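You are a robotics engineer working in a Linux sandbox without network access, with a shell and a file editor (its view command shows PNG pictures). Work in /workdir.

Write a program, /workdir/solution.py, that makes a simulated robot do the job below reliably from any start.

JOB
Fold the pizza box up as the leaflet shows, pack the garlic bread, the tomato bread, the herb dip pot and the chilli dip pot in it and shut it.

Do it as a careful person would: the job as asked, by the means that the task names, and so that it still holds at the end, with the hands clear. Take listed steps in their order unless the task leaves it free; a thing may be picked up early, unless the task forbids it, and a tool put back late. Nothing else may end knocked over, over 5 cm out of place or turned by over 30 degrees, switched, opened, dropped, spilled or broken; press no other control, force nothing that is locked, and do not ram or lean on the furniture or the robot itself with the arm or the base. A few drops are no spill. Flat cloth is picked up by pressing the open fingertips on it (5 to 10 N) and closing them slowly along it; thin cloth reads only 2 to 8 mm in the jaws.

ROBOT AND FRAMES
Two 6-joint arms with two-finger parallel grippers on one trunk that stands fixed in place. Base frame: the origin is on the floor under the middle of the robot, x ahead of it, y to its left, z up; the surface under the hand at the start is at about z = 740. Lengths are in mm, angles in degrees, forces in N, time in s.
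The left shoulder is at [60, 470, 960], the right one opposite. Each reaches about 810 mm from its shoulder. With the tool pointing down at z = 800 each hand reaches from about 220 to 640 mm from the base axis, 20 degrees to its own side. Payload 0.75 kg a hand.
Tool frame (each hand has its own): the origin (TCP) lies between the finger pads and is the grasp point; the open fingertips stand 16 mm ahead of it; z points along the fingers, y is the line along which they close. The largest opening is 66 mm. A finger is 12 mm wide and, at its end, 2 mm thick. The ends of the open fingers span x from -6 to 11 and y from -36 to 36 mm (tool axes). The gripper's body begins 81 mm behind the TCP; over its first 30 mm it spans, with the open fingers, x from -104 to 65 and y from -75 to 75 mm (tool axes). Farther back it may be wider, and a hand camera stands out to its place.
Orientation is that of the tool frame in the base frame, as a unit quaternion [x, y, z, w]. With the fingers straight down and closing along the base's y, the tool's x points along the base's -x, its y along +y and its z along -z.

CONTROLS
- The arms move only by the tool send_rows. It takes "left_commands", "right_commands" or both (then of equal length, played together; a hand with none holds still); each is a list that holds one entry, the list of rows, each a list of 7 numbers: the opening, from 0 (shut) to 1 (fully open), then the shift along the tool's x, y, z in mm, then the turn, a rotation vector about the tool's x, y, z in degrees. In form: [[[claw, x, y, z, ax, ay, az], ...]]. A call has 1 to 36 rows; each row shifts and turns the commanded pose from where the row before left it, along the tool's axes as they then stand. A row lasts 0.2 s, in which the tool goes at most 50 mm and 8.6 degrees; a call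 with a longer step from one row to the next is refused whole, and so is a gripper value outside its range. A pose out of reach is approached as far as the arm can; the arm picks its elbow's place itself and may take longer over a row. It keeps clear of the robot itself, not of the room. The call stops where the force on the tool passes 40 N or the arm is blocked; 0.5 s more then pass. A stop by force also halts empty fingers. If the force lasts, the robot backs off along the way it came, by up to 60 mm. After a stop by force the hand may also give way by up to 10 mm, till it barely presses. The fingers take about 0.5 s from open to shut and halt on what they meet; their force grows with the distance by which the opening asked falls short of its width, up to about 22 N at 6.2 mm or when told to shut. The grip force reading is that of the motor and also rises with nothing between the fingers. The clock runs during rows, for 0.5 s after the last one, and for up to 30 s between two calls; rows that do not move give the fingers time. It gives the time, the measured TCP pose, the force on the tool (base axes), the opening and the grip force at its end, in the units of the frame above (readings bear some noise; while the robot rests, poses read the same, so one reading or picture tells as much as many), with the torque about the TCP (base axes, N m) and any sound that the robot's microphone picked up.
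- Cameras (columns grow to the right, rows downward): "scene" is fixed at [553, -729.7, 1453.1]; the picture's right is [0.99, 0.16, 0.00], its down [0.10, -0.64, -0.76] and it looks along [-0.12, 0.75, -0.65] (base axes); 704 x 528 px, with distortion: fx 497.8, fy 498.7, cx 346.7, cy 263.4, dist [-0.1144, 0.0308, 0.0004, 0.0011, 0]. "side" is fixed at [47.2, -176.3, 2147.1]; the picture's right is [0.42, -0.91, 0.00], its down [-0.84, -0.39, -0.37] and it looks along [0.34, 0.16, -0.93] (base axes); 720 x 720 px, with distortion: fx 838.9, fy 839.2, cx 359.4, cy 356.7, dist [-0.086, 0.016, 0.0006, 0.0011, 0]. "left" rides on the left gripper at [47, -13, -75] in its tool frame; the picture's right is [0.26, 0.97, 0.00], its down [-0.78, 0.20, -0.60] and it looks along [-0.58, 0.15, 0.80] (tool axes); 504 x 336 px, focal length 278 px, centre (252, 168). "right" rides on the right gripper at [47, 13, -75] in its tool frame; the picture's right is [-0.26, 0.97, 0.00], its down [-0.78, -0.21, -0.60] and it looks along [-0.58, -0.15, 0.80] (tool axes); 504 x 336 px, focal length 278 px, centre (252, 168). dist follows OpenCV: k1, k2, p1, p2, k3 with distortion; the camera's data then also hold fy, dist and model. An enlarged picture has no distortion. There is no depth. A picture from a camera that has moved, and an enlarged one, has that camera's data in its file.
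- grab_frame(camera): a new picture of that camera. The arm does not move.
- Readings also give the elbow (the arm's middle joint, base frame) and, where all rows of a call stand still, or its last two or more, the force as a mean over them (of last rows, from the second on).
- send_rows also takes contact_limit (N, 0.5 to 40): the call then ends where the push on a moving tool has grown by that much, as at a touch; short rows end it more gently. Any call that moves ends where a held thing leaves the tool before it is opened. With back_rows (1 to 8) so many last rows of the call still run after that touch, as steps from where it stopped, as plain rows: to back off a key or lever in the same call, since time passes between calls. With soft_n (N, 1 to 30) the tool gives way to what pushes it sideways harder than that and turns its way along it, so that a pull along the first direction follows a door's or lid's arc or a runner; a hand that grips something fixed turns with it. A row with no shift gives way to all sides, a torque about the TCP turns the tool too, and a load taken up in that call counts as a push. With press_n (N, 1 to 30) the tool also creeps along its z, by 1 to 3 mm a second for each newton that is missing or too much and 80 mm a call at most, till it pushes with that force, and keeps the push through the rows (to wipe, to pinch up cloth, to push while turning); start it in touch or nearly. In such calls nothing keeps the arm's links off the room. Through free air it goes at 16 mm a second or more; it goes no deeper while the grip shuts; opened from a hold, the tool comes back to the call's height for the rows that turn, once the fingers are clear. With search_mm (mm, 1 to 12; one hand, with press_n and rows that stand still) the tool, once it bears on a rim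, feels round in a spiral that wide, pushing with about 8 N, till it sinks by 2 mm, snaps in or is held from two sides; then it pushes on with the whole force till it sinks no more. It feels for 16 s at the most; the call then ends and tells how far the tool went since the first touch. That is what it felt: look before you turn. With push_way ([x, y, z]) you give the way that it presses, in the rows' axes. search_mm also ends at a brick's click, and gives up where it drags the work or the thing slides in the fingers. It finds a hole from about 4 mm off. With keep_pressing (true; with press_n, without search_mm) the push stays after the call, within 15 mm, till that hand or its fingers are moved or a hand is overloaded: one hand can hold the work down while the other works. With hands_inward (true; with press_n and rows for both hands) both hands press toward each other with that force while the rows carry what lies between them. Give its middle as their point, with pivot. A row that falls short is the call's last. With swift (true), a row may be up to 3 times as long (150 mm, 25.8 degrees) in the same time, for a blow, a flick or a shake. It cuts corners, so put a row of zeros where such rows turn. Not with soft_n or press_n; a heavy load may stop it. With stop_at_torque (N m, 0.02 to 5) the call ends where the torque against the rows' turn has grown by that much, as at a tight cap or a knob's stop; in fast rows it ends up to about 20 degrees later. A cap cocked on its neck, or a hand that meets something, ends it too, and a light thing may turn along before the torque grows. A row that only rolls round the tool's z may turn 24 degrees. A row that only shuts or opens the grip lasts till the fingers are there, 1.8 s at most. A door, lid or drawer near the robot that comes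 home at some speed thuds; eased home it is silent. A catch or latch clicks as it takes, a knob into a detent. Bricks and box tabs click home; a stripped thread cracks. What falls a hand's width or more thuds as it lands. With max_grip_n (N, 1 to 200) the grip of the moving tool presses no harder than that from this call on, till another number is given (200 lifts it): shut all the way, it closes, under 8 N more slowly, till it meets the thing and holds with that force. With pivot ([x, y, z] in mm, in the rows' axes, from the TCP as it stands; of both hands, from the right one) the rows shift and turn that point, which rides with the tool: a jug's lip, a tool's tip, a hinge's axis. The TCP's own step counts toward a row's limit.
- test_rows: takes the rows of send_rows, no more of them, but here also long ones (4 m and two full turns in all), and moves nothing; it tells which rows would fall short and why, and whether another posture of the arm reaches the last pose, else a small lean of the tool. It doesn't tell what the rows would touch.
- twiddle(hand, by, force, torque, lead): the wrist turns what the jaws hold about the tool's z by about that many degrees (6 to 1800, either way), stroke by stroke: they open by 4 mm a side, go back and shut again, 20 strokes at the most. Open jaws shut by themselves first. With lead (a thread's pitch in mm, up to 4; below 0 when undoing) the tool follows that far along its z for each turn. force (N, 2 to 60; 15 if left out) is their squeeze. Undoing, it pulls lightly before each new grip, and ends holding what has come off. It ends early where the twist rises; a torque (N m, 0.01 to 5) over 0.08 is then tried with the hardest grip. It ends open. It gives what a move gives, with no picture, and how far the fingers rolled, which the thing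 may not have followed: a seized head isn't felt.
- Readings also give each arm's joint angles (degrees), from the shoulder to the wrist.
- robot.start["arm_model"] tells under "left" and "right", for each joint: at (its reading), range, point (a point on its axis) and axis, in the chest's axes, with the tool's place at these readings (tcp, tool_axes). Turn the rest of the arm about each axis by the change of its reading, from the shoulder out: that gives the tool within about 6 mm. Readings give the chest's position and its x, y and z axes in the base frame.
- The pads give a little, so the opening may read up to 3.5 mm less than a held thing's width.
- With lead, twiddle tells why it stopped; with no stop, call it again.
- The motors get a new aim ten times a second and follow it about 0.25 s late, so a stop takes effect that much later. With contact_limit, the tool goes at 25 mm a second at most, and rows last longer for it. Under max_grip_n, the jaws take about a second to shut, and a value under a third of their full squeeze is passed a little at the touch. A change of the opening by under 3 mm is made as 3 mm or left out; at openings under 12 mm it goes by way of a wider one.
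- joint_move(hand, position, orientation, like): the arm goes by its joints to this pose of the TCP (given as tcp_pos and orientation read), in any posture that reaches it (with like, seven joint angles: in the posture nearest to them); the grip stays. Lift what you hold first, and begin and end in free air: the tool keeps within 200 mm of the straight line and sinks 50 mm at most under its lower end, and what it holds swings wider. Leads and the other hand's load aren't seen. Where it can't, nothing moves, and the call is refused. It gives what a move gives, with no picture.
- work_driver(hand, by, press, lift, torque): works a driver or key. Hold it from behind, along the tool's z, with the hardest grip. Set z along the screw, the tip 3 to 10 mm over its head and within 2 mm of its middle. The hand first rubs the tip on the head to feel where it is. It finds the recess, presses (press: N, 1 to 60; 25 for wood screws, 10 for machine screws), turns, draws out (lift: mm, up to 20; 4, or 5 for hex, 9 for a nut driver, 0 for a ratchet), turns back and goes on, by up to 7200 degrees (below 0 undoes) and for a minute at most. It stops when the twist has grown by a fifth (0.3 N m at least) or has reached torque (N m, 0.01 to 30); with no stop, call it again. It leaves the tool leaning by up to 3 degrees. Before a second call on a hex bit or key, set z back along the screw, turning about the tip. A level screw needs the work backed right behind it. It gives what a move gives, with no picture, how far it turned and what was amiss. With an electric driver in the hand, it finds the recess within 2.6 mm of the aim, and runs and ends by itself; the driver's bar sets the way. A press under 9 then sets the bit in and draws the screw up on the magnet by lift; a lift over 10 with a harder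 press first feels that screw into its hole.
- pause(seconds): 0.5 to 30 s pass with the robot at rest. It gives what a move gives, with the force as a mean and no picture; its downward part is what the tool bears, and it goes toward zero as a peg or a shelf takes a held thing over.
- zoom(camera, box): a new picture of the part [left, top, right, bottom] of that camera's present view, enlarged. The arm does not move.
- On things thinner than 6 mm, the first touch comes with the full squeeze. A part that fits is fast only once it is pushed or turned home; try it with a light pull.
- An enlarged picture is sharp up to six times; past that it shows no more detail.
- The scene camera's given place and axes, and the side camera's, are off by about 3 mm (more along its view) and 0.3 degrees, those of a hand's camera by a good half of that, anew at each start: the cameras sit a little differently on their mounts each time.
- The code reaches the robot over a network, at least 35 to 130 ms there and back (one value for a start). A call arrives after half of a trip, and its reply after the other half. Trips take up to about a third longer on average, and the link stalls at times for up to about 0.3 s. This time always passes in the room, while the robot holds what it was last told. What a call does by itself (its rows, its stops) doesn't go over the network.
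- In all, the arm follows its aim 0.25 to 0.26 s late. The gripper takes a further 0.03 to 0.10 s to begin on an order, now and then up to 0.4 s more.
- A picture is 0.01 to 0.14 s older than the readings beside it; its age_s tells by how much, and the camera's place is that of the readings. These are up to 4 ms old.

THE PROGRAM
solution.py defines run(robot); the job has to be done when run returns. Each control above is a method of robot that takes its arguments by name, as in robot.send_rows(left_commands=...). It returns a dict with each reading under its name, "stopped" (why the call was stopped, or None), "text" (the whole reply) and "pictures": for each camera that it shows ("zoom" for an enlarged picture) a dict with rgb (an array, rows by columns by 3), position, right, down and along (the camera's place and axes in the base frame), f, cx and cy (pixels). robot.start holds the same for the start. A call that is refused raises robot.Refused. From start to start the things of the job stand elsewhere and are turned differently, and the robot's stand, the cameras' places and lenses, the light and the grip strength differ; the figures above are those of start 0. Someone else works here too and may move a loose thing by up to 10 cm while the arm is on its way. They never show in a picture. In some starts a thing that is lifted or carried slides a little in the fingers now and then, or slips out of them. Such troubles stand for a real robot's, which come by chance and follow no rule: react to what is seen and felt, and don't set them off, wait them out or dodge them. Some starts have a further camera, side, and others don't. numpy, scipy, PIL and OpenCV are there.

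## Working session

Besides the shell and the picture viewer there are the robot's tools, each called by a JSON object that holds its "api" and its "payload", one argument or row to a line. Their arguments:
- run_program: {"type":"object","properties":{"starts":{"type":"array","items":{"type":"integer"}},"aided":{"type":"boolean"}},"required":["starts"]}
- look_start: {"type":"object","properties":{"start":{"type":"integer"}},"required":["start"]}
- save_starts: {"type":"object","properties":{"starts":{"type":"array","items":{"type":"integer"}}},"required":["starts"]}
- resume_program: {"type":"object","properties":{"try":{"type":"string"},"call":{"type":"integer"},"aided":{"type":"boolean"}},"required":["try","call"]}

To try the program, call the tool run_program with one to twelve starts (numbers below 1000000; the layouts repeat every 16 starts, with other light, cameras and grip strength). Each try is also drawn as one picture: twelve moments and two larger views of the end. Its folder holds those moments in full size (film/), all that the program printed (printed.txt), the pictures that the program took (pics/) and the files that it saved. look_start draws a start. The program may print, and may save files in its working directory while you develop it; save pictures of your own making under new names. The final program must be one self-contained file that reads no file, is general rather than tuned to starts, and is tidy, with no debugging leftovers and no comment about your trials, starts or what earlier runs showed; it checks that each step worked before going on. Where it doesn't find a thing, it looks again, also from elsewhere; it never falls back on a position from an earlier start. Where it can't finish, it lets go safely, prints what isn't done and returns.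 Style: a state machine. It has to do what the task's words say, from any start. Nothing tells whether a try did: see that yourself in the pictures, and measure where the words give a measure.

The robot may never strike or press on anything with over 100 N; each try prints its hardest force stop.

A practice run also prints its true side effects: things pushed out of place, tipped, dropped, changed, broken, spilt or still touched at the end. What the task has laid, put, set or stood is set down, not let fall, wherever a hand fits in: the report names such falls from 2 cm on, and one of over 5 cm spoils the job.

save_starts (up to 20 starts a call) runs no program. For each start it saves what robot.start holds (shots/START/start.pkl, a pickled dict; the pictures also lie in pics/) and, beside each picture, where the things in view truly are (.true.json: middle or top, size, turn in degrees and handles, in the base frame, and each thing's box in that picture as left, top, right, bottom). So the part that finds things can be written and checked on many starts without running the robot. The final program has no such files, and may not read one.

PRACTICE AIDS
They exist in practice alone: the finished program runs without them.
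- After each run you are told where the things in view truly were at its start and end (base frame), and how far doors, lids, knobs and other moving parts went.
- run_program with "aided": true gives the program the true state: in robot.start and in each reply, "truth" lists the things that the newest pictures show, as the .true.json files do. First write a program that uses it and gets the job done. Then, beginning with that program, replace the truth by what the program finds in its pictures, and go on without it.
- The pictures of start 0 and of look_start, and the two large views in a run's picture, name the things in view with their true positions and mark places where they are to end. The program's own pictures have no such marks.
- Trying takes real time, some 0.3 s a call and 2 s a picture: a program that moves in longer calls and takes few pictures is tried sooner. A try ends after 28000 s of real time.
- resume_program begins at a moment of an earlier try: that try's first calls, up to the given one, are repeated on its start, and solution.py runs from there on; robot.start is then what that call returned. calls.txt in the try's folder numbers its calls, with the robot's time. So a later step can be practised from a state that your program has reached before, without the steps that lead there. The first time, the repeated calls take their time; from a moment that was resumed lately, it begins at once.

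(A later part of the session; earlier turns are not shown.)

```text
truly, parts that move: pizza box lid turns from 90 (shut) to 0 (open) degrees: 0 at the start, -17.4 to 93.5 on the way, 93.5 at the end; pizza box wall top turns from 90 (shut) to 0 (open) degrees: -0 at the start, -0.1 to 97.3 on the way, 84.6 at the end; pizza box inner wall turns from 90 (shut) to 0 (open) degrees: 0 at the start, -4.1 to 108 on the way, 94.5 at the end; pizza box front wall turns from 90 (shut) to 0 (open) degrees: -0 at the start, -0.2 to 90.5 on the way, 89.4 at the end; pizza box right lid wing turns from 90 (shut) to 0 (open) degrees: 0 at the start, 0 to 167.6 on the way, 90.3 at the end; pizza box back wall turns from 90 (shut) to 0 (open) degrees: -0 at the start, -1.3 to 90.6 on the way, 87.5 at the end; pizza box left front ear turns from 90 (shut) to 0 (open) degrees: -0 at the start, -24 to 152.3 on the way, 89.6 at the end; pizza box left lid wing turns from 90 (shut) to 0 (open) degrees: 0 at the start, 0 to 172 on the way, 102.1 at the end
The box is folded, packed and shut.

start 202: the program ran to its end; ended at 1675 s after 739 calls; force stops 0; side effects: none; picture: runs/129_start202/film.png
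truly, at the start (base frame, mm): pizza box middle [397.0, 153.0, 741.0], turned -175.0 degrees; garlic bread middle [433.0, 509.0, 750.0], turned -121.0 degrees; pizza box inside top [397.0, 152.0, 743.0], turned -175.0 degrees; tomato bread middle [650.0, 405.0, 750.0], turned -75.0 degrees; herb dip pot middle [345.0, -288.0, 751.0], turned -86.0 degrees; chilli dip pot middle [631.0, -300.0, 751.0], turned -127.0 degrees; pizza box right lid wing middle [313.0, -95.0, 741.0], turned to 0.0 degrees (shut 90.0, open 0.0); pizza box lid middle [418.0, -82.0, 741.0], turned to 0.0 degrees (shut 90.0, open 0.0); pizza box right back ear middle [293.0, 23.0, 741.0], turned to 0.0 degrees (shut 90.0, open 0.0); pizza box lid flap middle [428.0, -192.0, 741.0], turned to 0.0 degrees (shut 90.0, open 0.0); pizza box back wall middle [408.0, 33.0, 741.0], turned to -0.0 degrees (shut 90.0, open 0.0); pizza box front wall middle [386.0, 274.0, 741.0], turned to -0.0 degrees (shut 90.0, open 0.0); pizza box wall top middle [384.0, 301.0, 741.0], turned to -0.0 degrees (shut 90.0, open 0.0); pizza box inner wall middle [381.0, 328.0, 741.0], turned to 0.0 degrees (shut 90.0, open 0.0); pizza box left lid wing middle [524.0, -76.0, 741.0], turned to 0.0 degrees (shut 90.0, open 0.0); pizza box left front ear middle [501.0, 286.0, 741.0], turned to -0.0 degrees (shut 90.0, open 0.0)
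truly, at the end (base frame, mm): pizza box middle [431.0, 124.0, 741.0], turned -179.0 degrees; garlic bread middle [465.0, 147.0, 753.0], turned 2.0 degrees; pizza box inside top [431.0, 122.0, 743.0], turned -179.0 degrees; tomato bread middle [395.0, 149.0, 753.0], turned 2.0 degrees; herb dip pot middle [468.0, 68.0, 754.0], turned -54.0 degrees; chilli dip pot middle [399.0, 67.0, 754.0], turned -36.0 degrees; pump barrel middle [355.0, -492.0, 794.0], turned -90.0 degrees; pump plunger middle [355.0, -438.0, 811.0], turned -90.0 degrees; pump barrel middle [355.0, -382.0, 794.0], turned -90.0 degrees; pump plunger middle [355.0, -548.0, 811.0], turned -90.0 degrees; sauce jar middle [520.0, -545.0, 780.0], turned -93.0 degrees; pump lid middle [511.0, -416.0, 768.0], turned -86.0 degrees; pizza box wall top middle [429.0, 217.0, 790.0], turned to 83.3 degrees (shut 90.0, open 0.0); pizza box right front ear middle [366.0, 216.0, 766.0], turned to 89.6 degrees (shut 90.0, open 0.0); pizza box front wall middle [429.0, 221.0, 766.0], turned to 89.4 degrees (shut 90.0, open 0.0); pizza box inner wall middle [429.0, 214.0, 767.0], turned to 95.8 degrees (shut 90.0, open 0.0)
truly, parts that move: pizza box right lid wing turns from 90 (shut) to 0 (open) degrees: 0 at the start, 0 to 167.4 on the way, 94.4 at the end; pizza box lid turns from 90 (shut) to 0 (open) degrees: 0 at the start, -11.8 to 93.4 on the way, 93.4 at the end; pizza box right back ear turns from 90 (shut) to 0 (open) degrees: 0 at the start, -32.3 to 155.3 on the way, 89.8 at the end; pizza box lid flap turns from 90 (shut) to 0 (open) degrees: 0 at the start, -25.8 to 125.7 on the way, 86.3 at the end; pizza box back wall turns from 90 (shut) to 0 (open) degrees: -0 at the start, -1.4 to 90.6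 on the way, 87.5 at the end; pizza box front wall turns from 90 (shut) to 0 (open) degrees: -0 at the start, -0.2 to 90.5 on the way, 89.4 at the end; pizza box wall top turns from 90 (shut) to 0 (open) degrees: -0 at the start, -0.1 to 96.4 on the way, 83.3 at the end; pizza box inner wall turns from 90 (shut) to 0 (open) degrees: 0 at the start, -2.9 to 108.8 on the way, 95.8 at the end
While locking the inner wall: the box does not look as expected
The box is folded, packed and shut.

start 203: the program ran to its end; ended at 1742 s after 763 calls; force stops 0; side effects: none; picture: runs/129_start203/film.png
truly, at the start (base frame, mm): pizza box middle [455.0, 139.0, 741.0], turned 177.0 degrees; garlic bread middle [490.0, 423.0, 750.0], turned -106.0 degrees; pizza box inside top [455.0, 138.0, 743.0], turned 177.0 degrees; tomato bread middle [626.0, 489.0, 750.0], turned -109.0 degrees; herb dip pot middle [522.0, -303.0, 751.0], turned -86.0 degrees; chilli dip pot middle [690.0, -156.0, 751.0], turned -111.0 degrees; pizza box inner wall middle [464.0, 314.0, 741.0], turned to 0.0 degrees (shut 90.0, open 0.0); pizza box wall top middle [463.0, 287.0, 741.0], turned to -0.0 degrees (shut 90.0, open 0.0); pizza box front wall middle [461.0, 260.0, 741.0], turned to -0.0 degrees (shut 90.0, open 0.0); pizza box right front ear middle [346.0, 268.0, 741.0], turned to -0.0 degrees (shut 90.0, open 0.0); pizza box left front ear middle [577.0, 255.0, 741.0], turned to -0.0 degrees (shut 90.0, open 0.0); pizza box right back ear middle [333.0, 26.0, 741.0], turned to 0.0 degrees (shut 90.0, open 0.0); pizza box right lid wing middle [336.0, -94.0, 741.0], turned to 0.0 degrees (shut 90.0, open 0.0); pizza box right side middle [339.0, 146.0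, 741.0], turned to 0.0 degrees (shut 90.0, open 0.0); pizza box left side middle [570.0, 133.0, 741.0], turned to 0.0 degrees (shut 90.0, open 0.0); pizza box lid middle [442.0, -97.0, 741.0], turned to 0.0 degrees (shut 90.0, open 0.0)
truly, at the end (base frame, mm): pizza box middle [420.0, 206.0, 741.0], turned -179.0 degrees; garlic bread middle [453.0, 229.0, 753.0], turned -180.0 degrees; pizza box inside top [420.0, 204.0, 743.0], turned -179.0 degrees; tomato bread middle [382.0, 240.0, 753.0], turned 3.0 degrees; herb dip pot middle [456.0, 159.0, 754.0], turned -175.0 degrees; chilli dip pot middle [386.0, 153.0, 754.0], turned -50.0 degrees; pump barrel middle [455.0, -492.0, 794.0], turned -90.0 degrees; pump plunger middle [455.0, -438.0, 811.0], turned -90.0 degrees; pump barrel middle [455.0, -382.0, 794.0], turned -90.0 degrees; pump plunger middle [455.0, -548.0, 811.0], turned -90.0 degrees; pizza box wall top middle [418.0, 299.0, 790.0], turned to 83.5 degrees (shut 90.0, open 0.0); pizza box right front ear middle [356.0, 298.0, 766.0], turned to 89.6 degrees (shut 90.0, open 0.0); pizza box front wall middle [418.0, 303.0, 766.0], turned to 89.4 degrees (shut 90.0, open 0.0); pizza box inner wall middle [418.0, 295.0, 767.0], turned to 95.6 degrees (shut 90.0, open 0.0); pizza box lid flap middle [418.0, 291.0, 764.0], turned to 86.5 degrees (shut 90.0, open 0.0); pizza box left front ear middle [481.0, 300.0, 766.0], turned to 89.6 degrees (shut 90.0, open 0.0)
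truly, parts that move: pizza box inner wall turns from 90 (shut) to 0 (open) degrees: 0 at the start, -3.4 to 106.1 on the way, 95.6 at the end; pizza box wall top turns from 90 (shut) to 0 (open) degrees: -0 at the start, -0.1 to 97 on the way, 83.5 at the end; pizza box front wall turns from 90 (shut) to 0 (open) degrees: -0 at the start, -0.2 to 90.5 on the way, 89.4 at the end; pizza box right front ear turns from 90 (shut) to 0 (open) degrees: -0 at the start, -38.7 to 152.7 on the way, 89.6 at the end; pizza box left front ear turns from 90 (shut) to 0 (open) degrees: -0 at the start, -25.7 to 152 on the way, 89.6 at the end; pizza box right back ear turns from 90 (shut) to 0 (open) degrees: 0 at the start, -38.6 to 151.4 on the way, 89.5 at the end; pizza box right lid wing turns from 90 (shut) to 0 (open) degrees: 0 at the start, 0 to 170.2 on the way, 90.1 at the end; pizza box right side turns from 90 (shut) to 0 (open) degrees: 0 at the start, 0 to 149.3 on the way, 89.4 at the end
While locking the inner wall: the box does not look as expected
The box is folded, packed and shut.

start 204: the program ran to its end; ended at 786 s after 340 calls; force stops 0; side effects: none; picture: runs/129_start204/film.png
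truly, at the start (base frame, mm): pizza box middle [445.0, 136.0, 741.0], turned -179.0 degrees; garlic bread middle [468.0, 416.0, 750.0], turned -82.0 degrees; pizza box inside top [445.0, 135.0, 743.0], turned -179.0 degrees; tomato bread middle [679.0, 422.0, 750.0], turned -118.0 degrees; herb dip pot middle [532.0, -312.0, 751.0], turned -111.0 degrees; chilli dip pot middle [697.0, -290.0, 751.0], turned -123.0 degrees; pizza box wall top middle [441.0, 285.0, 741.0], turned to -0.0 degrees (shut 90.0, open 0.0); pizza box front wall middle [442.0, 257.0, 741.0], turned to -0.0 degrees (shut 90.0, open 0.0); pizza box inner wall middle [441.0, 312.0, 741.0], turned to 0.0 degrees (shut 90.0, open 0.0); pizza box left front ear middle [558.0, 262.0, 741.0], turned to -0.0 degrees (shut 90.0, open 0.0); pizza box right front ear middle [327.0, 256.0, 741.0], turned to -0.0 degrees (shut 90.0, open 0.0); pizza box left side middle [561.0, 139.0, 741.0], turned to 0.0 degrees (shut 90.0, open 0.0); pizza box right side middle [329.0, 134.0, 741.0], turned to 0.0 degrees (shut 90.0, open 0.0); pizza box right lid wing middle [345.0, -105.0, 741.0], turned to 0.0 degrees (shut 90.0, open 0.0); pizza box right back ear middle [332.0, 14.0, 741.0], turned to 0.0 degrees (shut 90.0, open 0.0); pizza box lid middle [451.0, -100.0, 741.0], turned to 0.0 degrees (shut 90.0, open 0.0)
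truly, at the end (base frame, mm): pizza box middle [445.0, 136.0, 741.0], turned -179.0 degrees; garlic bread middle [468.0, 416.0, 750.0], turned -82.0 degrees; pizza box inside top [445.0, 135.0, 743.0], turned -179.0 degrees; tomato bread middle [679.0, 422.0, 750.0], turned -118.0 degrees; herb dip pot middle [532.0, -312.0, 751.0], turned -111.0 degrees; chilli dip pot middle [697.0, -290.0, 751.0], turned -123.0 degrees; pump barrel middle [455.0, -492.0, 794.0], turned -90.0 degrees; pump plunger middle [455.0, -438.0, 811.0], turned -90.0 degrees; pump barrel middle [455.0, -382.0, 794.0], turned -90.0 degrees; pump plunger middle [455.0, -548.0, 811.0], turned -90.0 degrees; pizza box right front ear middle [327.0, 256.0, 741.0], turned to -0.0 degrees (shut 90.0, open 0.0); pizza box inner wall middle [441.0, 312.0, 741.0], turned to 0.0 degrees (shut 90.0, open 0.0); pizza box wall top middle [441.0, 285.0, 741.0], turned to -0.0 degrees (shut 90.0, open 0.0); pizza box front wall middle [442.0, 257.0, 741.0], turned to -0.0 degrees (shut 90.0, open 0.0); pizza box lid flap middle [453.0, -211.0, 741.0], turned to 0.0 degrees (shut 90.0, open 0.0); sauce jar middle [620.0, -545.0, 780.0], turned -93.0 degrees
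truly, parts that move: pizza box wall top turns from 90 (shut) to 0 (open) degrees: -0 at the start, -0 to -0 on the way, -0 at the end; pizza box front wall turns from 90 (shut) to 0 (open) degrees: -0 at the start, -0 to -0 on the way, -0 at the end; pizza box inner wall turns from 90 (shut) to 0 (open) degrees: 0 at the start, 0 to 0 on the way, 0 at the end; pizza box left front ear turns from 90 (shut) to 0 (open) degrees: -0 at the start, -0 to -0 on the way, -0 at the end; pizza box right front ear turns from 90 (shut) to 0 (open) degrees: -0 at the start, -0 to -0 on the way, -0 at the end; pizza box left side turns from 90 (shut) to 0 (open) degrees: 0 at the start, 0 to 0 on the way, 0 at the end; pizza box right side turns from 90 (shut) to 0 (open) degrees: 0 at the start, 0 to 0 on the way, 0 at the end; pizza box right lid wing turns from 90 (shut) to 0 (open) degrees: 0 at the start, 0 to 0 on the way, 0 at the end
ove
While raising the side walls: there is no place for the box that suits the next move
While raising the side walls: there is no place for the box that suits the next move
While raising the side walls: there is no place for the box that suits the next move
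While raising the side walls: there is no place for the box that suits the next move
While raising the side walls: there is no place for the box that suits the next move
While raising the side walls: there is no place for the box that suits the next move
While raising the side walls: there is no place for the box that suits the next move
While raising the side walls: there is no place for the box that suits the next move
While raising the side walls: there is no place for the box that suits the next move
While raising the side walls: there is no place for the box that suits the next move
While raising the side walls: there is no place for the box that suits the next move
While raising the side walls: there is no place for the box that suits the next move
While raising the side walls: there is no place for the box that suits the next move
While raising the side walls: there is no place for the box that suits the next move
While raising the side walls: there is no place for the box that suits the next move
While raising the side walls: there is no place for the box that suits the next move
While raising the side walls: there is no place for the box that suits the next move
While raising the side walls: there is no place for the box that suits the next move
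While raising the side walls: there is no place for the box that suits the next move
While raising the side walls: there is no place for the box that suits the next move
While raising the side walls: there is no place for the box that suits the next move
While raising the side walls: there is no place for the box that suits the next move
While raising the side walls: there is no place for the box that suits the next move
While raising the side walls: there is no place for the box that suits the next move
While raising the side walls: there is no place for the box that suits the next move
While raising the side walls: there is no place for the box that suits the next move
While raising the side walls: there is no place for the box that suits the next move
Not done: raising the side walls, folding the ears in, raising the front wall, locking the inner wall, raising back wall and lid, folding wings and flap, lifting the lid off the table, packing, bringi

start 205: the program ran to its end; ended at 1648 s after 772 calls; force stops 0; side effects: none; picture: runs/129_start205/film.png
truly, at the start (base frame, mm): pizza box middle [445.0, 60.0, 741.0], turned 147.0 degrees; garlic bread middle [399.0, 368.0, 750.0], turned -75.0 degrees; pizza box inside top [444.0, 59.0, 743.0], turned 147.0 degrees; tomato bread middle [520.0, 385.0, 750.0], turned -117.0 degrees; herb dip pot middle [445.0, -292.0, 751.0], turned -77.0 degrees; chilli dip pot middle [638.0, -287.0, 751.0], turned -108.0 degrees; pizza box lid middle [316.0, -138.0, 741.0], turned to 0.0 degrees (shut 90.0, open 0.0); pizza box back wall middle [379.0, -41.0, 741.0], turned to -0.0 degrees (shut 90.0, open 0.0); pizza box left lid wing middle [403.0, -198.0, 741.0], turned to 0.0 degrees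 (shut 90.0, open 0.0); pizza box right lid wing middle [226.0, -83.0, 741.0], turned to 0.0 degrees (shut 90.0, open 0.0); pizza box lid flap middle [255.0, -231.0, 741.0], turned to 0.0 degrees (shut 90.0, open 0.0); pizza box left back ear middle [476.0, -104.0, 741.0], turned to 0.0 degrees (shut 90.0, open 0.0); pizza box right back ear middle [283.0, 22.0, 741.0], turned to 0.0 degrees (shut 90.0, open 0.0); pizza box right side middle [348.0, 123.0, 741.0], turned to 0.0 degrees (shut 90.0, open 0.0); pizza box right front ear middle [415.0, 226.0, 741.0], turned to -0.0 degrees (shut 90.0, open 0.0); pump barrel middle [355.0, -382.0, 794.0], turned -90.0 degrees
truly, at the end (base frame, mm): pizza box middle [421.0, 123.0, 741.0], turned -180.0 degrees; garlic bread middle [455.0, 156.0, 753.0], turned -1.0 degrees; pizza box inside top [421.0, 122.0, 743.0], turned -180.0 degrees; tomato bread middle [384.0, 148.0, 753.0], turned 178.0 degrees; chilli dip pot middle [386.0, 71.0, 754.0], turned -18.0 degrees; pump barrel middle [355.0, -492.0, 794.0], turned -90.0 degrees; pump plunger middle [355.0, -438.0, 811.0], turned -90.0 degrees; pump barrel middle [355.0, -382.0, 794.0], turned -90.0 degrees; pump plunger middle [355.0, -548.0, 811.0], turned -90.0 degrees; pizza box wall top middle [420.0, 217.0, 790.0], turned to 84.7 degrees (shut 90.0, open 0.0); sauce jar middle [520.0, -545.0, 780.0], turned -93.0 degrees; pizza box right front ear middle [358.0, 217.0, 766.0], turned to 89.6 degrees (shut 90.0, open 0.0); pump lid middle [511.0, -416.0, 768.0], turned -86.0 degrees; pizza box front wall middle [420.0, 220.0, 766.0], turned to 89.4 degrees (shut 90.0, open 0.0); pizza box inner wall middle [420.0, 213.0, 767.0], turned to 94.4 degrees (shut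 90.0, open 0.0); pizza box lid flap middle [420.0, 209.0, 766.0], turned to 85.9 degrees (shut 90.0, open 0.0)
truly, parts that move: pizza box lid turns from 90 (shut) to 0 (open) degrees: 0 at the start, -11.2 to 93.8 on the way, 93.8 at the end; pizza box back wall turns from 90 (shut) to 0 (open) degrees: -0 at the start, -1.4 to 90.5 on the way, 87.5 at the end; pizza box left lid wing turns from 90 (shut) to 0 (open) degrees: 0 at the start, 0 to 172 on the way, 101.9 at the end; pizza box right lid wing turns from 90 (shut) to 0 (open) degrees: 0 at the start, 0 to 169 on the way, 93.6 at the end; pizza box lid flap turns from 90 (shut) to 0 (open) degrees: 0 at the start, -25.9 to 126 on the way, 85.9 at the end; pizza box left back ear turns from 90 (shut) to 0 (open) degrees: 0 at the start, -26.1 to 147.2 on the way, 89.4 at the end; pizza box right back ear turns from 90 (shut) to 0 (open) degrees: 0 at the start, -36.8 to 152.9 on the way, 90 at the end; pizza box right side turns from 90 (shut) to 0 (open) degrees: 0 at the start, 0 to 148.8 on the way, 89.5 at the end
While locking the inner wall: the box does not look as expected
While the last check: the box does not look as expected
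The box is folded, packed and shut.

start 206: the program ran to its end; ended at 1656 s after 750 calls; force stops 0; side effects: none; picture: runs/129_start206/film.png
truly, at the start (base frame, mm): pizza box middle [455.0, 100.0, 741.0], turned 163.0 degrees; garlic bread middle [469.0, 411.0, 750.0], turned -103.0 degrees; pizza box inside top [454.0, 99.0, 743.0], turned 163.0 degrees; tomato bread middle [616.0, 493.0, 750.0], turned -100.0 degrees; herb dip pot middle [501.0, -279.0, 751.0], turned -78.0 degrees; chilli dip pot middle [679.0, -256.0, 751.0], turned -104.0 degrees; pizza box right front ear middle [380.0, 251.0, 741.0], turned to -0.0 degrees (shut 90.0, open 0.0); pizza box lid middle [386.0, -126.0, 741.0], turned to 0.0 degrees (shut 90.0, open 0.0); pizza box right lid wing middle [283.0, -98.0, 741.0], turned to 0.0 degrees (shut 90.0, open 0.0); pizza box front wall middle [490.0, 216.0, 741.0], turned to -0.0 degrees (shut 90.0, open 0.0); pizza box wall top middle [498.0, 242.0, 741.0], turned to -0.0 degrees (shut 90.0, open 0.0); pizza box right side middle [344.0, 134.0, 741.0], turned to 0.0 degrees (shut 90.0, open 0.0); pizza box inner wall middle [506.0, 268.0, 741.0], turned to 0.0 degrees (shut 90.0, open 0.0); pizza box lid flap middle [353.0, -232.0, 741.0], turned to 0.0 degrees (shut 90.0, open 0.0); pizza box back wall middle [419.0, -15.0, 741.0], turned to -0.0 degrees (shut 90.0, open 0.0); pizza box right back ear middle [309.0, 19.0, 741.0], turned to 0.0 degrees (shut 90.0, open 0.0)
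truly, at the end (base frame, mm): pizza box middle [377.0, 230.0, 741.0], turned -180.0 degrees; garlic bread middle [412.0, 259.0, 753.0], turned 1.0 degrees; pizza box inside top [377.0, 229.0, 743.0], turned -180.0 degrees; tomato bread middle [341.0, 257.0, 753.0], turned 0.0 degrees; chilli dip pot middle [342.0, 174.0, 754.0], turned -43.0 degrees; pump barrel middle [405.0, -492.0, 794.0], turned -90.0 degrees; pump plunger middle [405.0, -438.0, 811.0], turned -90.0 degrees; pump barrel middle [405.0, -382.0, 794.0], turned -90.0 degrees; pizza box wall top middle [377.0, 324.0, 790.0], turned to 84.8 degrees (shut 90.0, open 0.0); pump plunger middle [405.0, -548.0, 811.0], turned -90.0 degrees; pizza box right front ear middle [314.0, 323.0, 766.0], turned to 89.6 degrees (shut 90.0, open 0.0); pizza box front wall middle [377.0, 327.0, 766.0], turned to 89.4 degrees (shut 90.0, open 0.0); pizza box inner wall middle [377.0, 320.0, 767.0], turned to 94.4 degrees (shut 90.0, open 0.0); pizza box lid flap middle [377.0, 316.0, 764.0], turned to 86.5 degrees (shut 90.0, open 0.0); pizza box left front ear middle [439.0, 324.0, 766.0], turned to 89.6 degrees (shut 90.0, open 0.0); pizza box lid middle [377.0, 224.0, 786.0], turned to 93.4 degrees (shut 90.0, open 0.0)
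truly, parts that move: pizza box right front ear turns from 90 (shut) to 0 (open) degrees: -0 at the start, -40.7 to 152.5 on the way, 89.6 at the end; pizza box lid turns from 90 (shut) to 0 (open) degrees: 0 at the start, -11.9 to 93.4 on the way, 93.4 at the end; pizza box right lid wing turns from 90 (shut) to 0 (open) degrees: 0 at the start, 0 to 166.3 on the way, 88.1 at the end; pizza box front wall turns from 90 (shut) to 0 (open) degrees: -0 at the start, -0.2 to 90.5 on the way, 89.4 at the end; pizza box wall top turns from 90 (shut) to 0 (open) degrees: -0 at the start, -0.1 to 96.9 on the way, 84.8 at the end; pizza box right side turns from 90 (shut) to 0 (open) degrees: 0 at the start, 0 to 149.8 on the way, 89.5 at the end; pizza box inner wall turns from 90 (shut) to 0 (open) degrees: 0 at the start, -2.9 to 104.9 on the way, 94.4 at the end; pizza box lid flap turns from 90 (shut) to 0 (open) degrees: 0 at the start, -21.9 to 125.9 on the way, 86.5 at the end
The box is folded, packed and shut.

start 207: the program ran to its end; ended at 1748 s after 793 calls; force stops 0; side effects: none; picture: runs/129_start207/film.png
truly, at the start (base frame, mm): pizza box middle [447.0, 134.0, 741.0], turned -176.0 degrees; garlic bread middle [465.0, 433.0, 750.0], turned -69.0 degrees; pizza box inside top [448.0, 132.0, 743.0], turned -176.0 degrees; tomato bread middle [642.0, 459.0, 750.0], turned -116.0 degrees; herb dip pot middle [453.0, -312.0, 751.0], turned -82.0 degrees; chilli dip pot middle [661.0, -163.0, 751.0], turned -134.0 degrees; pizza box front wall middle [440.0, 254.0, 741.0], turned to -0.0 degrees (shut 90.0, open 0.0); pizza box wall top middle [438.0, 281.0, 741.0], turned to -0.0 degrees (shut 90.0, open 0.0); pizza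 box inner wall middle [436.0, 308.0, 741.0], turned to 0.0 degrees (shut 90.0, open 0.0); pizza box right front ear middle [324.0, 248.0, 741.0], turned to -0.0 degrees (shut 90.0, open 0.0); pizza box right back ear middle [340.0, 6.0, 741.0], turned to 0.0 degrees (shut 90.0, open 0.0); pizza box right lid wing middle [357.0, -112.0, 741.0], turned to 0.0 degrees (shut 90.0, open 0.0); pizza box back wall middle [455.0, 13.0, 741.0], turned to -0.0 degrees (shut 90.0, open 0.0); pizza box right side middle [332.0, 126.0, 741.0], turned to 0.0 degrees (shut 90.0, open 0.0); pizza box lid middle [463.0, -102.0, 741.0], turned to 0.0 degrees (shut 90.0, open 0.0); pizza box left front ear middle [555.0, 263.0, 741.0], turned to -0.0 degrees (shut 90.0, open 0.0)
truly, at the end (base frame, mm): pizza box middle [427.0, 175.0, 741.0], turned -179.0 degrees; garlic bread middle [459.0, 208.0, 753.0], turned -178.0 degrees; pizza box inside top [427.0, 174.0, 743.0], turned -179.0 degrees; tomato bread middle [387.0, 205.0, 753.0], turned -177.0 degrees; herb dip pot middle [467.0, 126.0, 754.0], turned 128.0 degrees; chilli dip pot middle [396.0, 120.0, 754.0], turned -72.0 degrees; pump barrel middle [355.0, -492.0, 794.0], turned -90.0 degrees; pump plunger middle [355.0, -438.0, 811.0], turned -90.0 degrees; pump barrel middle [355.0, -382.0, 794.0], turned -90.0 degrees; pump plunger middle [355.0, -548.0, 811.0], turned -90.0 degrees; pizza box wall top middle [425.0, 269.0, 790.0], turned to 82.6 degrees (shut 90.0, open 0.0); pizza box right front ear middle [362.0, 267.0, 766.0], turned to 89.6 degrees (shut 90.0, open 0.0); pizza box front wall middle [425.0, 272.0, 766.0], turned to 89.4 degrees (shut 90.0, open 0.0); pizza box inner wall middle [425.0, 265.0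, 767.0], turned to 96.5 degrees (shut 90.0, open 0.0); pizza box lid flap middle [425.0, 261.0, 767.0], turned to 86.3 degrees (shut 90.0, open 0.0); sauce jar middle [520.0, -545.0, 780.0], turned -93.0 degrees
truly, parts that move: pizza box front wall turns from 90 (shut) to 0 (open) degrees: -0 at the start, -0.2 to 90.5 on the way, 89.4 at the end; pizza box wall top turns from 90 (shut) to 0 (open) degrees: -0 at the start, -0.1 to 97.4 on the way, 82.6 at the end; pizza box inner wall turns from 90 (shut) to 0 (open) degrees: 0 at the start, -2.9 to 108.6 on the way, 96.5 at the end; pizza box right front ear turns from 90 (shut) to 0 (open) degrees: -0 at the start, -40.3 to 154.2 on the way, 89.6 at the end; pizza box right back ear turns from 90 (shut) to 0 (open) degrees: 0 at the start, -40.3 to 153.8 on the way, 90.2 at the end; pizza box right lid wing turns from 90 (shut) to 0 (open) degrees: 0 at the start, 0 to 172 on the way, 94 at the end; pizza box back wall turns from 90 (shut) to 0 (open) degrees: -0 at the start, -1.2 to 90.8 on the way, 87.5 at the end; pizza box right side turns from 90 (shut) to 0 (open) degrees: 0 at the start, 0 to 149.7 on the way, 89.5 at the end
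While shutting the lid: the wings have not entered the box
The box is folded, packed and shut.

start 208: the program ran to its end; ended at 1784 s after 805 calls; force stops 0; side effects: none; picture: runs/129_start208/film.png
truly, at the start (base frame, mm): pizza box middle [421.0, 93.0, 741.0], turned 170.0 degrees; garlic bread middle [545.0, 350.0, 750.0], turned -57.0 degrees; pizza box inside top [421.0, 91.0, 743.0], turned 170.0 degrees; tomato bread middle [670.0, 433.0, 750.0], turned -63.0 degrees; herb dip pot middle [491.0, -306.0, 751.0], turned -114.0 degrees; chilli dip pot middle [623.0, -308.0, 751.0], turned -76.0 degrees; pizza box inner wall middle [450.0, 265.0, 741.0], turned to 0.0 degrees (shut 90.0, open 0.0); pizza box wall top middle [446.0, 239.0, 741.0], turned to -0.0 degrees (shut 90.0, open 0.0); pizza box right front ear middle [328.0, 233.0, 741.0], turned to -0.0 degrees (shut 90.0, open 0.0); pizza box front wall middle [441.0, 212.0, 741.0], turned to -0.0 degrees (shut 90.0, open 0.0); pizza box right back ear middle [287.0, -7.0, 741.0], turned to 0.0 degrees (shut 90.0, open 0.0); pizza box right lid wing middle [277.0, -126.0, 741.0], turned to 0.0 degrees (shut 90.0, open 0.0); pizza box back wall middle [401.0, -26.0, 741.0], turned to -0.0 degrees (shut 90.0, open 0.0); pizza box lid middle [382.0, -140.0, 741.0], turned to 0.0 degrees (shut 90.0, open 0.0); pizza box left front ear middle [555.0, 194.0, 741.0], turned to -0.0 degrees (shut 90.0, open 0.0); pizza box right side middle [307.0, 112.0, 741.0], turned to 0.0 degrees (shut 90.0, open 0.0)
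truly, at the end (base frame, mm): pizza box middle [376.0, 218.0, 741.0], turned -179.0 degrees; garlic bread middle [408.0, 245.0, 753.0], turned 1.0 degrees; pizza box inside top [376.0, 217.0, 743.0], turned -179.0 degrees; tomato bread middle [343.0, 236.0, 753.0], turned 0.0 degrees; herb dip pot middle [410.0, 168.0, 754.0], turned -112.0 degrees; chilli dip pot middle [341.0, 160.0, 754.0], turned 102.0 degrees; pump barrel middle [405.0, -492.0, 794.0], turned -90.0 degrees; pump plunger middle [405.0, -438.0, 811.0], turned -90.0 degrees; pump barrel middle [405.0, -382.0, 794.0], turned -90.0 degrees; pump plunger middle [405.0, -548.0, 811.0], turned -90.0 degrees; pizza box wall top middle [374.0, 312.0, 790.0], turned to 85.0 degrees (shut 90.0, open 0.0); pizza box right front ear middle [312.0, 310.0, 766.0], turned to 89.6 degrees (shut 90.0, open 0.0); pizza box front wall middle [374.0, 315.0, 766.0], turned to 89.4 degrees (shut 90.0, open 0.0); pizza box inner wall middle [374.0, 308.0, 766.0], turned to 94.2 degrees (shut 90.0, open 0.0); pizza box lid flap middle [375.0, 304.0, 766.0], turned to 86.0 degrees (shut 90.0, open 0.0); pizza box left front ear middle [437.0, 313.0, 766.0], turned to 89.6 degrees (shut 90.0, open 0.0)
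truly, parts that move: pizza box inner wall turns from 90 (shut) to 0 (open) degrees: 0 at the start, -1.8 to 105.2 on the way, 94.2 at the end; pizza box wall top turns from 90 (shut) to 0 (open) degrees: -0 at the start, -0.1 to 97.4 on the way, 85 at the end; pizza box right front ear turns from 90 (shut) to 0 (open) degrees: -0 at the start, -30.3 to 152.2 on the way, 89.6 at the end; pizza box front wall turns from 90 (shut) to 0 (open) degrees: -0 at the start, -0.2 to 90.5 on the way, 89.4 at the end; pizza box right back ear turns from 90 (shut) to 0 (open) degrees: 0 at the start, -30.3 to 155.6 on the way, 90.2 at the end; pizza box right lid wing turns from 90 (shut) to 0 (open) degrees: 0 at the start, 0 to 172 on the way, 90.6 at the end; pizza box back wall turns from 90 (shut) to 0 (open) degrees: -0 at the start, -0.7 to 90.6 on the way, 87.5 at the end; pizza box lid turns from 90 (shut) to 0 (open) degrees: 0 at the start, -11.8 to 93.7 on the way, 93.7 at the end
The box is folded, packed and shut.

start 209: the program ran to its end; ended at 1531 s after 700 calls; force stops 0; side effects: none; picture: runs/129_start209/film.png
truly, at the start (base frame, mm): pizza box middle [366.0, 99.0, 741.0], turned 173.0 degrees; garlic bread middle [299.0, 477.0, 750.0], turned -86.0 degrees; pizza box inside top [366.0, 98.0, 743.0], turned 173.0 degrees; tomato bread middle [551.0, 505.0, 750.0], turned -66.0 degrees; herb dip pot middle [448.0, -315.0, 751.0], turned -81.0 degrees; chilli dip pot middle [648.0, -183.0, 751.0], turned -80.0 degrees; pizza box inner wall middle [387.0, 273.0, 741.0], turned to 0.0 degrees (shut 90.0, open 0.0); pizza box wall top middle [384.0, 247.0, 741.0], turned to -0.0 degrees (shut 90.0, open 0.0); pizza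 box back wall middle [351.0, -20.0, 741.0], turned to -0.0 degrees (shut 90.0, open 0.0); pizza box front wall middle [380.0, 219.0, 741.0], turned to -0.0 degrees (shut 90.0, open 0.0); pizza box lid middle [337.0, -135.0, 741.0], turned to 0.0 degrees (shut 90.0, open 0.0); pizza box left front ear middle [495.0, 207.0, 741.0], turned to -0.0 degrees (shut 90.0, open 0.0); pizza box left back ear middle [466.0, -34.0, 741.0], turned to 0.0 degrees (shut 90.0, open 0.0); pizza box right back ear middle [237.0, -6.0, 741.0], turned to 0.0 degrees (shut 90.0, open 0.0); pizza box left lid wing middle [442.0, -151.0, 741.0], turned to 0.0 degrees (shut 90.0, open 0.0); pizza box right lid wing middle [232.0, -125.0, 741.0], turned to 0.0 degrees (shut 90.0, open 0.0)
truly, at the end (base frame, mm): pizza box middle [425.0, 142.0, 741.0], turned -179.0 degrees; garlic bread middle [453.0, 171.0, 753.0], turned -177.0 degrees; pizza box inside top [425.0, 141.0, 743.0], turned -179.0 degrees; tomato bread middle [385.0, 174.0, 753.0], turned 1.0 degrees; herb dip pot middle [460.0, 91.0, 754.0], turned -78.0 degrees; pump barrel middle [355.0, -492.0, 794.0], turned -90.0 degrees; pump plunger middle [355.0, -438.0, 811.0], turned -90.0 degrees; pump barrel middle [355.0, -382.0, 794.0], turned -90.0 degrees; pump plunger middle [355.0, -548.0, 811.0], turned -90.0 degrees; pizza box wall top middle [423.0, 236.0, 790.0], turned to 88.5 degrees (shut 90.0, open 0.0); pizza box right front ear middle [360.0, 234.0, 766.0], turned to 89.6 degrees (shut 90.0, open 0.0); sauce jar middle [520.0, -545.0, 780.0], turned -93.0 degrees; pizza box front wall middle [422.0, 239.0, 766.0], turned to 89.4 degrees (shut 90.0, open 0.0); pump lid middle [511.0, -416.0, 768.0], turned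 -86.0 degrees; pizza box inner wall middle [423.0, 232.0, 766.0], turned to 90.6 degrees (shut 90.0, open 0.0); pizza box lid flap middle [423.0, 228.0, 766.0], turned to 86.0 degrees (shut 90.0, open 0.0)
truly, parts that move: pizza box inner wall turns from 90 (shut) to 0 (open) degrees: 0 at the start, -2.8 to 106.3 on the way, 90.6 at the end; pizza box wall top turns from 90 (shut) to 0 (open) degrees: -0 at the start, -0.1 to 97.3 on the way, 88.5 at the end; pizza box back wall turns from 90 (shut) to 0 (open) degrees: -0 at the start, -1.5 to 90.6 on the way, 87.5 at the end; pizza box front wall turns from 90 (shut) to 0 (open) degrees: -0 at the start, -0.2 to 90.5 on the way, 89.4 at the end; pizza box lid turns from 90 (shut) to 0 (open) degrees: 0 at the start, -11.4 to 93.7 on the way, 93.7 at the end; pizza box left front ear turns from 90 (shut) to 0 (open) degrees: -0 at the start, -24.8 to 153.2 on the way, 89.6 at the end; pizza box left back ear turns from 90 (shut) to 0 (open) degrees: 0 at the start, -24.8 to 152.5 on the way, 89.4 at the end; pizza box right back ear turns from 90 (shut) to 0 (open) degrees: 0 at the start, -37.8 to 154.2 on the way, 89.5 at the end
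While locking the inner wall: the box does not look as expected
The box is folded, packed and shut.

start 210: the program ran to its end; ended at 1705 s after 769 calls; force stops 1, the hardest at 40 N; side effects: none; picture: runs/129_start210/film.png
truly, at the start (base frame, mm): pizza box middle [411.0, 154.0, 741.0], turned 159.0 degrees; garlic bread middle [466.0, 466.0, 750.0], turned -105.0 degrees; pizza box inside top [410.0, 153.0, 743.0], turned 159.0 degrees; tomato bread middle [671.0, 419.0, 750.0], turned -102.0 degrees; herb dip pot middle [401.0, -296.0, 751.0], turned -76.0 degrees; chilli dip pot middle [588.0, -284.0, 751.0], turned -108.0 degrees; pizza box right front ear middle [346.0, 309.0, 741.0], turned to -0.0 degrees (shut 90.0, open 0.0); pizza box right side middle [303.0, 195.0, 741.0], turned to 0.0 degrees (shut 90.0, open 0.0); pizza box front wall middle [453.0, 267.0, 741.0], turned to -0.0 degrees (shut 90.0, open 0.0); pizza box lid middle [328.0, -67.0, 741.0], turned to 0.0 degrees (shut 90.0, open 0.0); pizza box right lid wing middle [228.0, -33.0, 741.0], turned to 0.0 degrees (shut 90.0, open 0.0); pizza box wall top middle [463.0, 293.0, 741.0], turned to 0.0 degrees (shut 90.0, open 0.0); pizza box inner wall middle [472.0, 318.0, 741.0], turned to 0.0 degrees (shut 90.0, open 0.0); pizza box back wall middle [369.0, 41.0, 741.0], turned to -0.0 degrees (shut 90.0, open 0.0); pizza box right back ear middle [261.0, 82.0, 741.0], turned to 0.0 degrees (shut 90.0, open 0.0); pizza box lid flap middle [289.0, -171.0, 741.0], turned to 0.0 degrees (shut 90.0, open 0.0)
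truly, at the end (base frame, mm): pizza box middle [417.0, 138.0, 741.0], turned -180.0 degrees; garlic bread middle [452.0, 164.0, 753.0], turned -180.0 degrees; pizza box inside top [417.0, 136.0, 743.0], turned -180.0 degrees; tomato bread middle [379.0, 163.0, 753.0], turned 1.0 degrees; herb dip pot middle [452.0, 86.0, 754.0], turned -165.0 degrees; chilli dip pot middle [381.0, 83.0, 754.0], turned -107.0 degrees; pump barrel middle [355.0, -492.0, 794.0], turned -90.0 degrees; pump plunger middle [355.0, -438.0, 811.0], turned -90.0 degrees; pump barrel middle [355.0, -382.0, 794.0], turned -90.0 degrees; pump plunger middle [355.0, -548.0, 811.0], turned -90.0 degrees; pizza box wall top middle [416.0, 231.0, 790.0], turned to 85.1 degrees (shut 90.0, open 0.0); pizza box right front ear middle [354.0, 231.0, 766.0], turned to 89.6 degrees (shut 90.0, open 0.0); sauce jar middle [520.0, -545.0, 780.0], turned -93.0 degrees; pizza box front wall middle [416.0, 235.0, 766.0], turned to 89.4 degrees (shut 90.0, open 0.0); pump lid middle [511.0, -416.0, 768.0], turned -86.0 degrees; pizza box inner wall middle [416.0, 227.0, 766.0], turned to 94.0 degrees (shut 90.0, open 0.0)
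truly, parts that move: pizza box right front ear turns from 90 (shut) to 0 (open) degrees: -0 at the start, -34.7 to 151.9 on the way, 89.6 at the end; pizza box right side turns from 90 (shut) to 0 (open) degrees: 0 at the start, 0 to 148.3 on the way, 89.5 at the end; pizza box front wall turns from 90 (shut) to 0 (open) degrees: -0 at the start, -0.2 to 90.5 on the way, 89.4 at the end; pizza box lid turns from 90 (shut) to 0 (open) degrees: 0 at the start, -14.1 to 93.6 on the way, 93.6 at the end; pizza box right lid wing turns from 90 (shut) to 0 (open) degrees: 0 at the start, 0 to 169.7 on the way, 89.3 at the end; pizza box wall top turns from 90 (shut) to 0 (open) degrees: 0 at the start, -0.1 to 97.3 on the way, 85.1 at the end; pizza box inner wall turns from 90 (shut) to 0 (open) degrees: 0 at the start, -3.3 to 105.7 on the way, 94 at the end; pizza box back wall turns from 90 (shut) to 0 (open) degrees: -0 at the start, -1.3 to 90.6 on the way, 88.4 at the end
While raising the side walls: left hand out of reach, approached as far as the arm can: row 7 (row 7: the arm can't take that pose from this posture; short by 4.0 mm and 6.0 degrees)
While raising back wall and lid: stopped in row 6 (left hand): the force on the tool passed its limit at 40 N (the readings are from after the stop); the commanded pose is now the measured one
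The box is folded, packed and shut.
```

```bash
cd /workdir; wc -l src/*.py; cat runs/129_start204/log.txt | cut -c1-220 | head -50; ls runs/129_start204
```

```text
   164 src/a_geom.py
   113 src/b_cam.py
   305 src/c_box.py
   151 src/d_room.py
   282 src/e_arm.py
   352 src/f_work.py
   438 src/g_fold.py
   371 src/m_job.py
  2176 total
== survey @0 t=0 real=0
survey [446.2 132.4   1.3] 0.9768518518518519 211 None
left calib [1.3 1.1 1.  1.3 1.1 1.5 0.7 0.7] [ 0.3 -0.1  0.1 -1.5  0.2  1.4  1.5 -1.  -1.   0.8 -0.7 -0.1 -0.   0.9 -0.5 -0.1 -0.1  0.3 -0.1 -0.1  0. ] [ 0.8 -0.5 -2.5]
right calib [1.3 1.  0.8 1.  0.9 0.8 1.9 1.3] [ 0.   0.2 -0.4 -0.4  1.7 -1.1  6.4 -0.4 -0.8 -0.1 -0.9 -1.3 -0.3 -0.6 -0.3  0.   0.5  0.6  0.1 -0.  -0. ] [-0.6  0.1  0.8]
  look 46 l 0.97/197 [446.9 132.5   1.3] err  
== find_things @46 t=89 real=50
edge 95.0 garl 470,413,6 s0.83; toma 682,419,152 s0.70; herb 533,-315,0 s0.87; chil 700,-292,0 s0.78;
== raise_walls @60 t=117 real=149
While raising the side walls: there is no place for the box that suits the next move
   at arrange < prepare < pry < raise_walls
  look 67 * 0.98/645 [446.1 132.4   1.3] err  
== raise_walls @67 t=150 real=162
While raising the side walls: there is no place for the box that suits the next move
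   at arrange < prepare < pry < raise_walls
  look 74 * 0.98/643 [446.1 132.5   1.3] err  
== raise_walls @74 t=166 real=171
While raising the side walls: there is no place for the box that suits the next move
   at arrange < prepare < pry < raise_walls
  look 81 * 0.98/644 [445.9 132.4   1.3] err  
== raise_walls @81 t=182 real=179
While raising the side walls: there is no place for the box that suits the next move
   at arrange < prepare < pry < raise_walls
  look 88 * 0.98/649 [445.8 132.2   1.3] err  
== raise_walls @88 t=198 real=187
While raising the side walls: there is no place for the box that suits the next move
   at arrange < prepare < pry < raise_walls
  look 95 * 0.98/641 [446.1 132.4   1.3] err  
== raise_walls @95 t=215 real=198
While raising the side walls: there is no place for the box that suits the next move
   at arrange < prepare < pry < raise_walls
  look 102 * 0.98/647 [446.6 132.6   1.3] err  
== raise_walls @102 t=231 real=205
While raising the side walls: there is no place for the box that suits the next move
   at arrange < prepare < pry < raise_walls
  look 109 * 0.98/643 [446.2 132.5   1.3] err  
== raise_walls @109 t=247 real=213
While raising the side walls: there is no place for the box that suits the next move
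   at arrange < prepare < pry < raise_walls
  look 116 * 0.98/641 [446.2 132.7   1.3] err  
== raise_walls @116 t=264 real=220
While raising the side walls: there is no place for the box that suits the next move
   at arrange < prepare < pry < raise_walls
  look 123 * 0.98/650 [445.6 132.4   1.3] err  
== raise_walls @123 t=280 real=228
While raising the side walls: there is no place for the box that suits the next move
   at arrange < prepare < pry < raise_walls
  look 130 * 0.98/646 [446.3 132.3   1.3] err  
== raise_walls @130 t=296 real=235
While raising the side walls: there is no place for the box that suits the next move
   at arrange < prepare < pry < raise_walls
calls.txt
film
film.png
log.txt
look_0046.pkl
look_0067.pkl
look_0074.pkl
look_0081.pkl
look_0088.pkl
look_0095.pkl
look_0102.pkl
look_0109.pkl
look_0116.pkl
look_0123.pkl
look_0130.pkl
look_0137.pkl
look_0144.pkl
look_0151.pkl
look_0158.pkl
look_0165.pkl
look_0172.pkl
look_0179.pkl
look_0186.pkl
look_0193.pkl
look_0200.pkl
look_0207.pkl
look_0214.pkl
look_0221.pkl
look_0228.pkl
look_0235.pkl
look_0242.pkl
look_0249.pkl
look_0256.pkl
look_0263.pkl
look_0270.pkl
look_0277.pkl
look_0284.pkl
look_0291.pkl
look_0298.pkl
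look_0305.pkl
look_0312.pkl
look_0319.pkl
look_0326.pkl
look_0333.pkl
look_0340.pkl
pics
printed.txt
room.png
solution.py
state_102.pkl
state_109.pkl
state_116.pkl
state_123.pkl
state_130.pkl
state_137.pkl
state_144.pkl
state_151.pkl
state_158.pkl
state_165.pkl
state_172.pkl
state_179.pkl
state_186.pkl
state_193.pkl
state_200.pkl
state_207.pkl
state_214.pkl
state_221.pkl
state_228.pkl
state_235.pkl
state_242.pkl
state_249.pkl
state_256.pkl
state_263.pkl
state_270.pkl
state_277.pkl
state_284.pkl
state_291.pkl
state_298.pkl
state_305.pkl
state_312.pkl
state_319.pkl
state_326.pkl
state_333.pkl
state_60.pkl
state_67.pkl
state_74.pkl
state_81.pkl
state_88.pkl
state_95.pkl
survey.pkl
```

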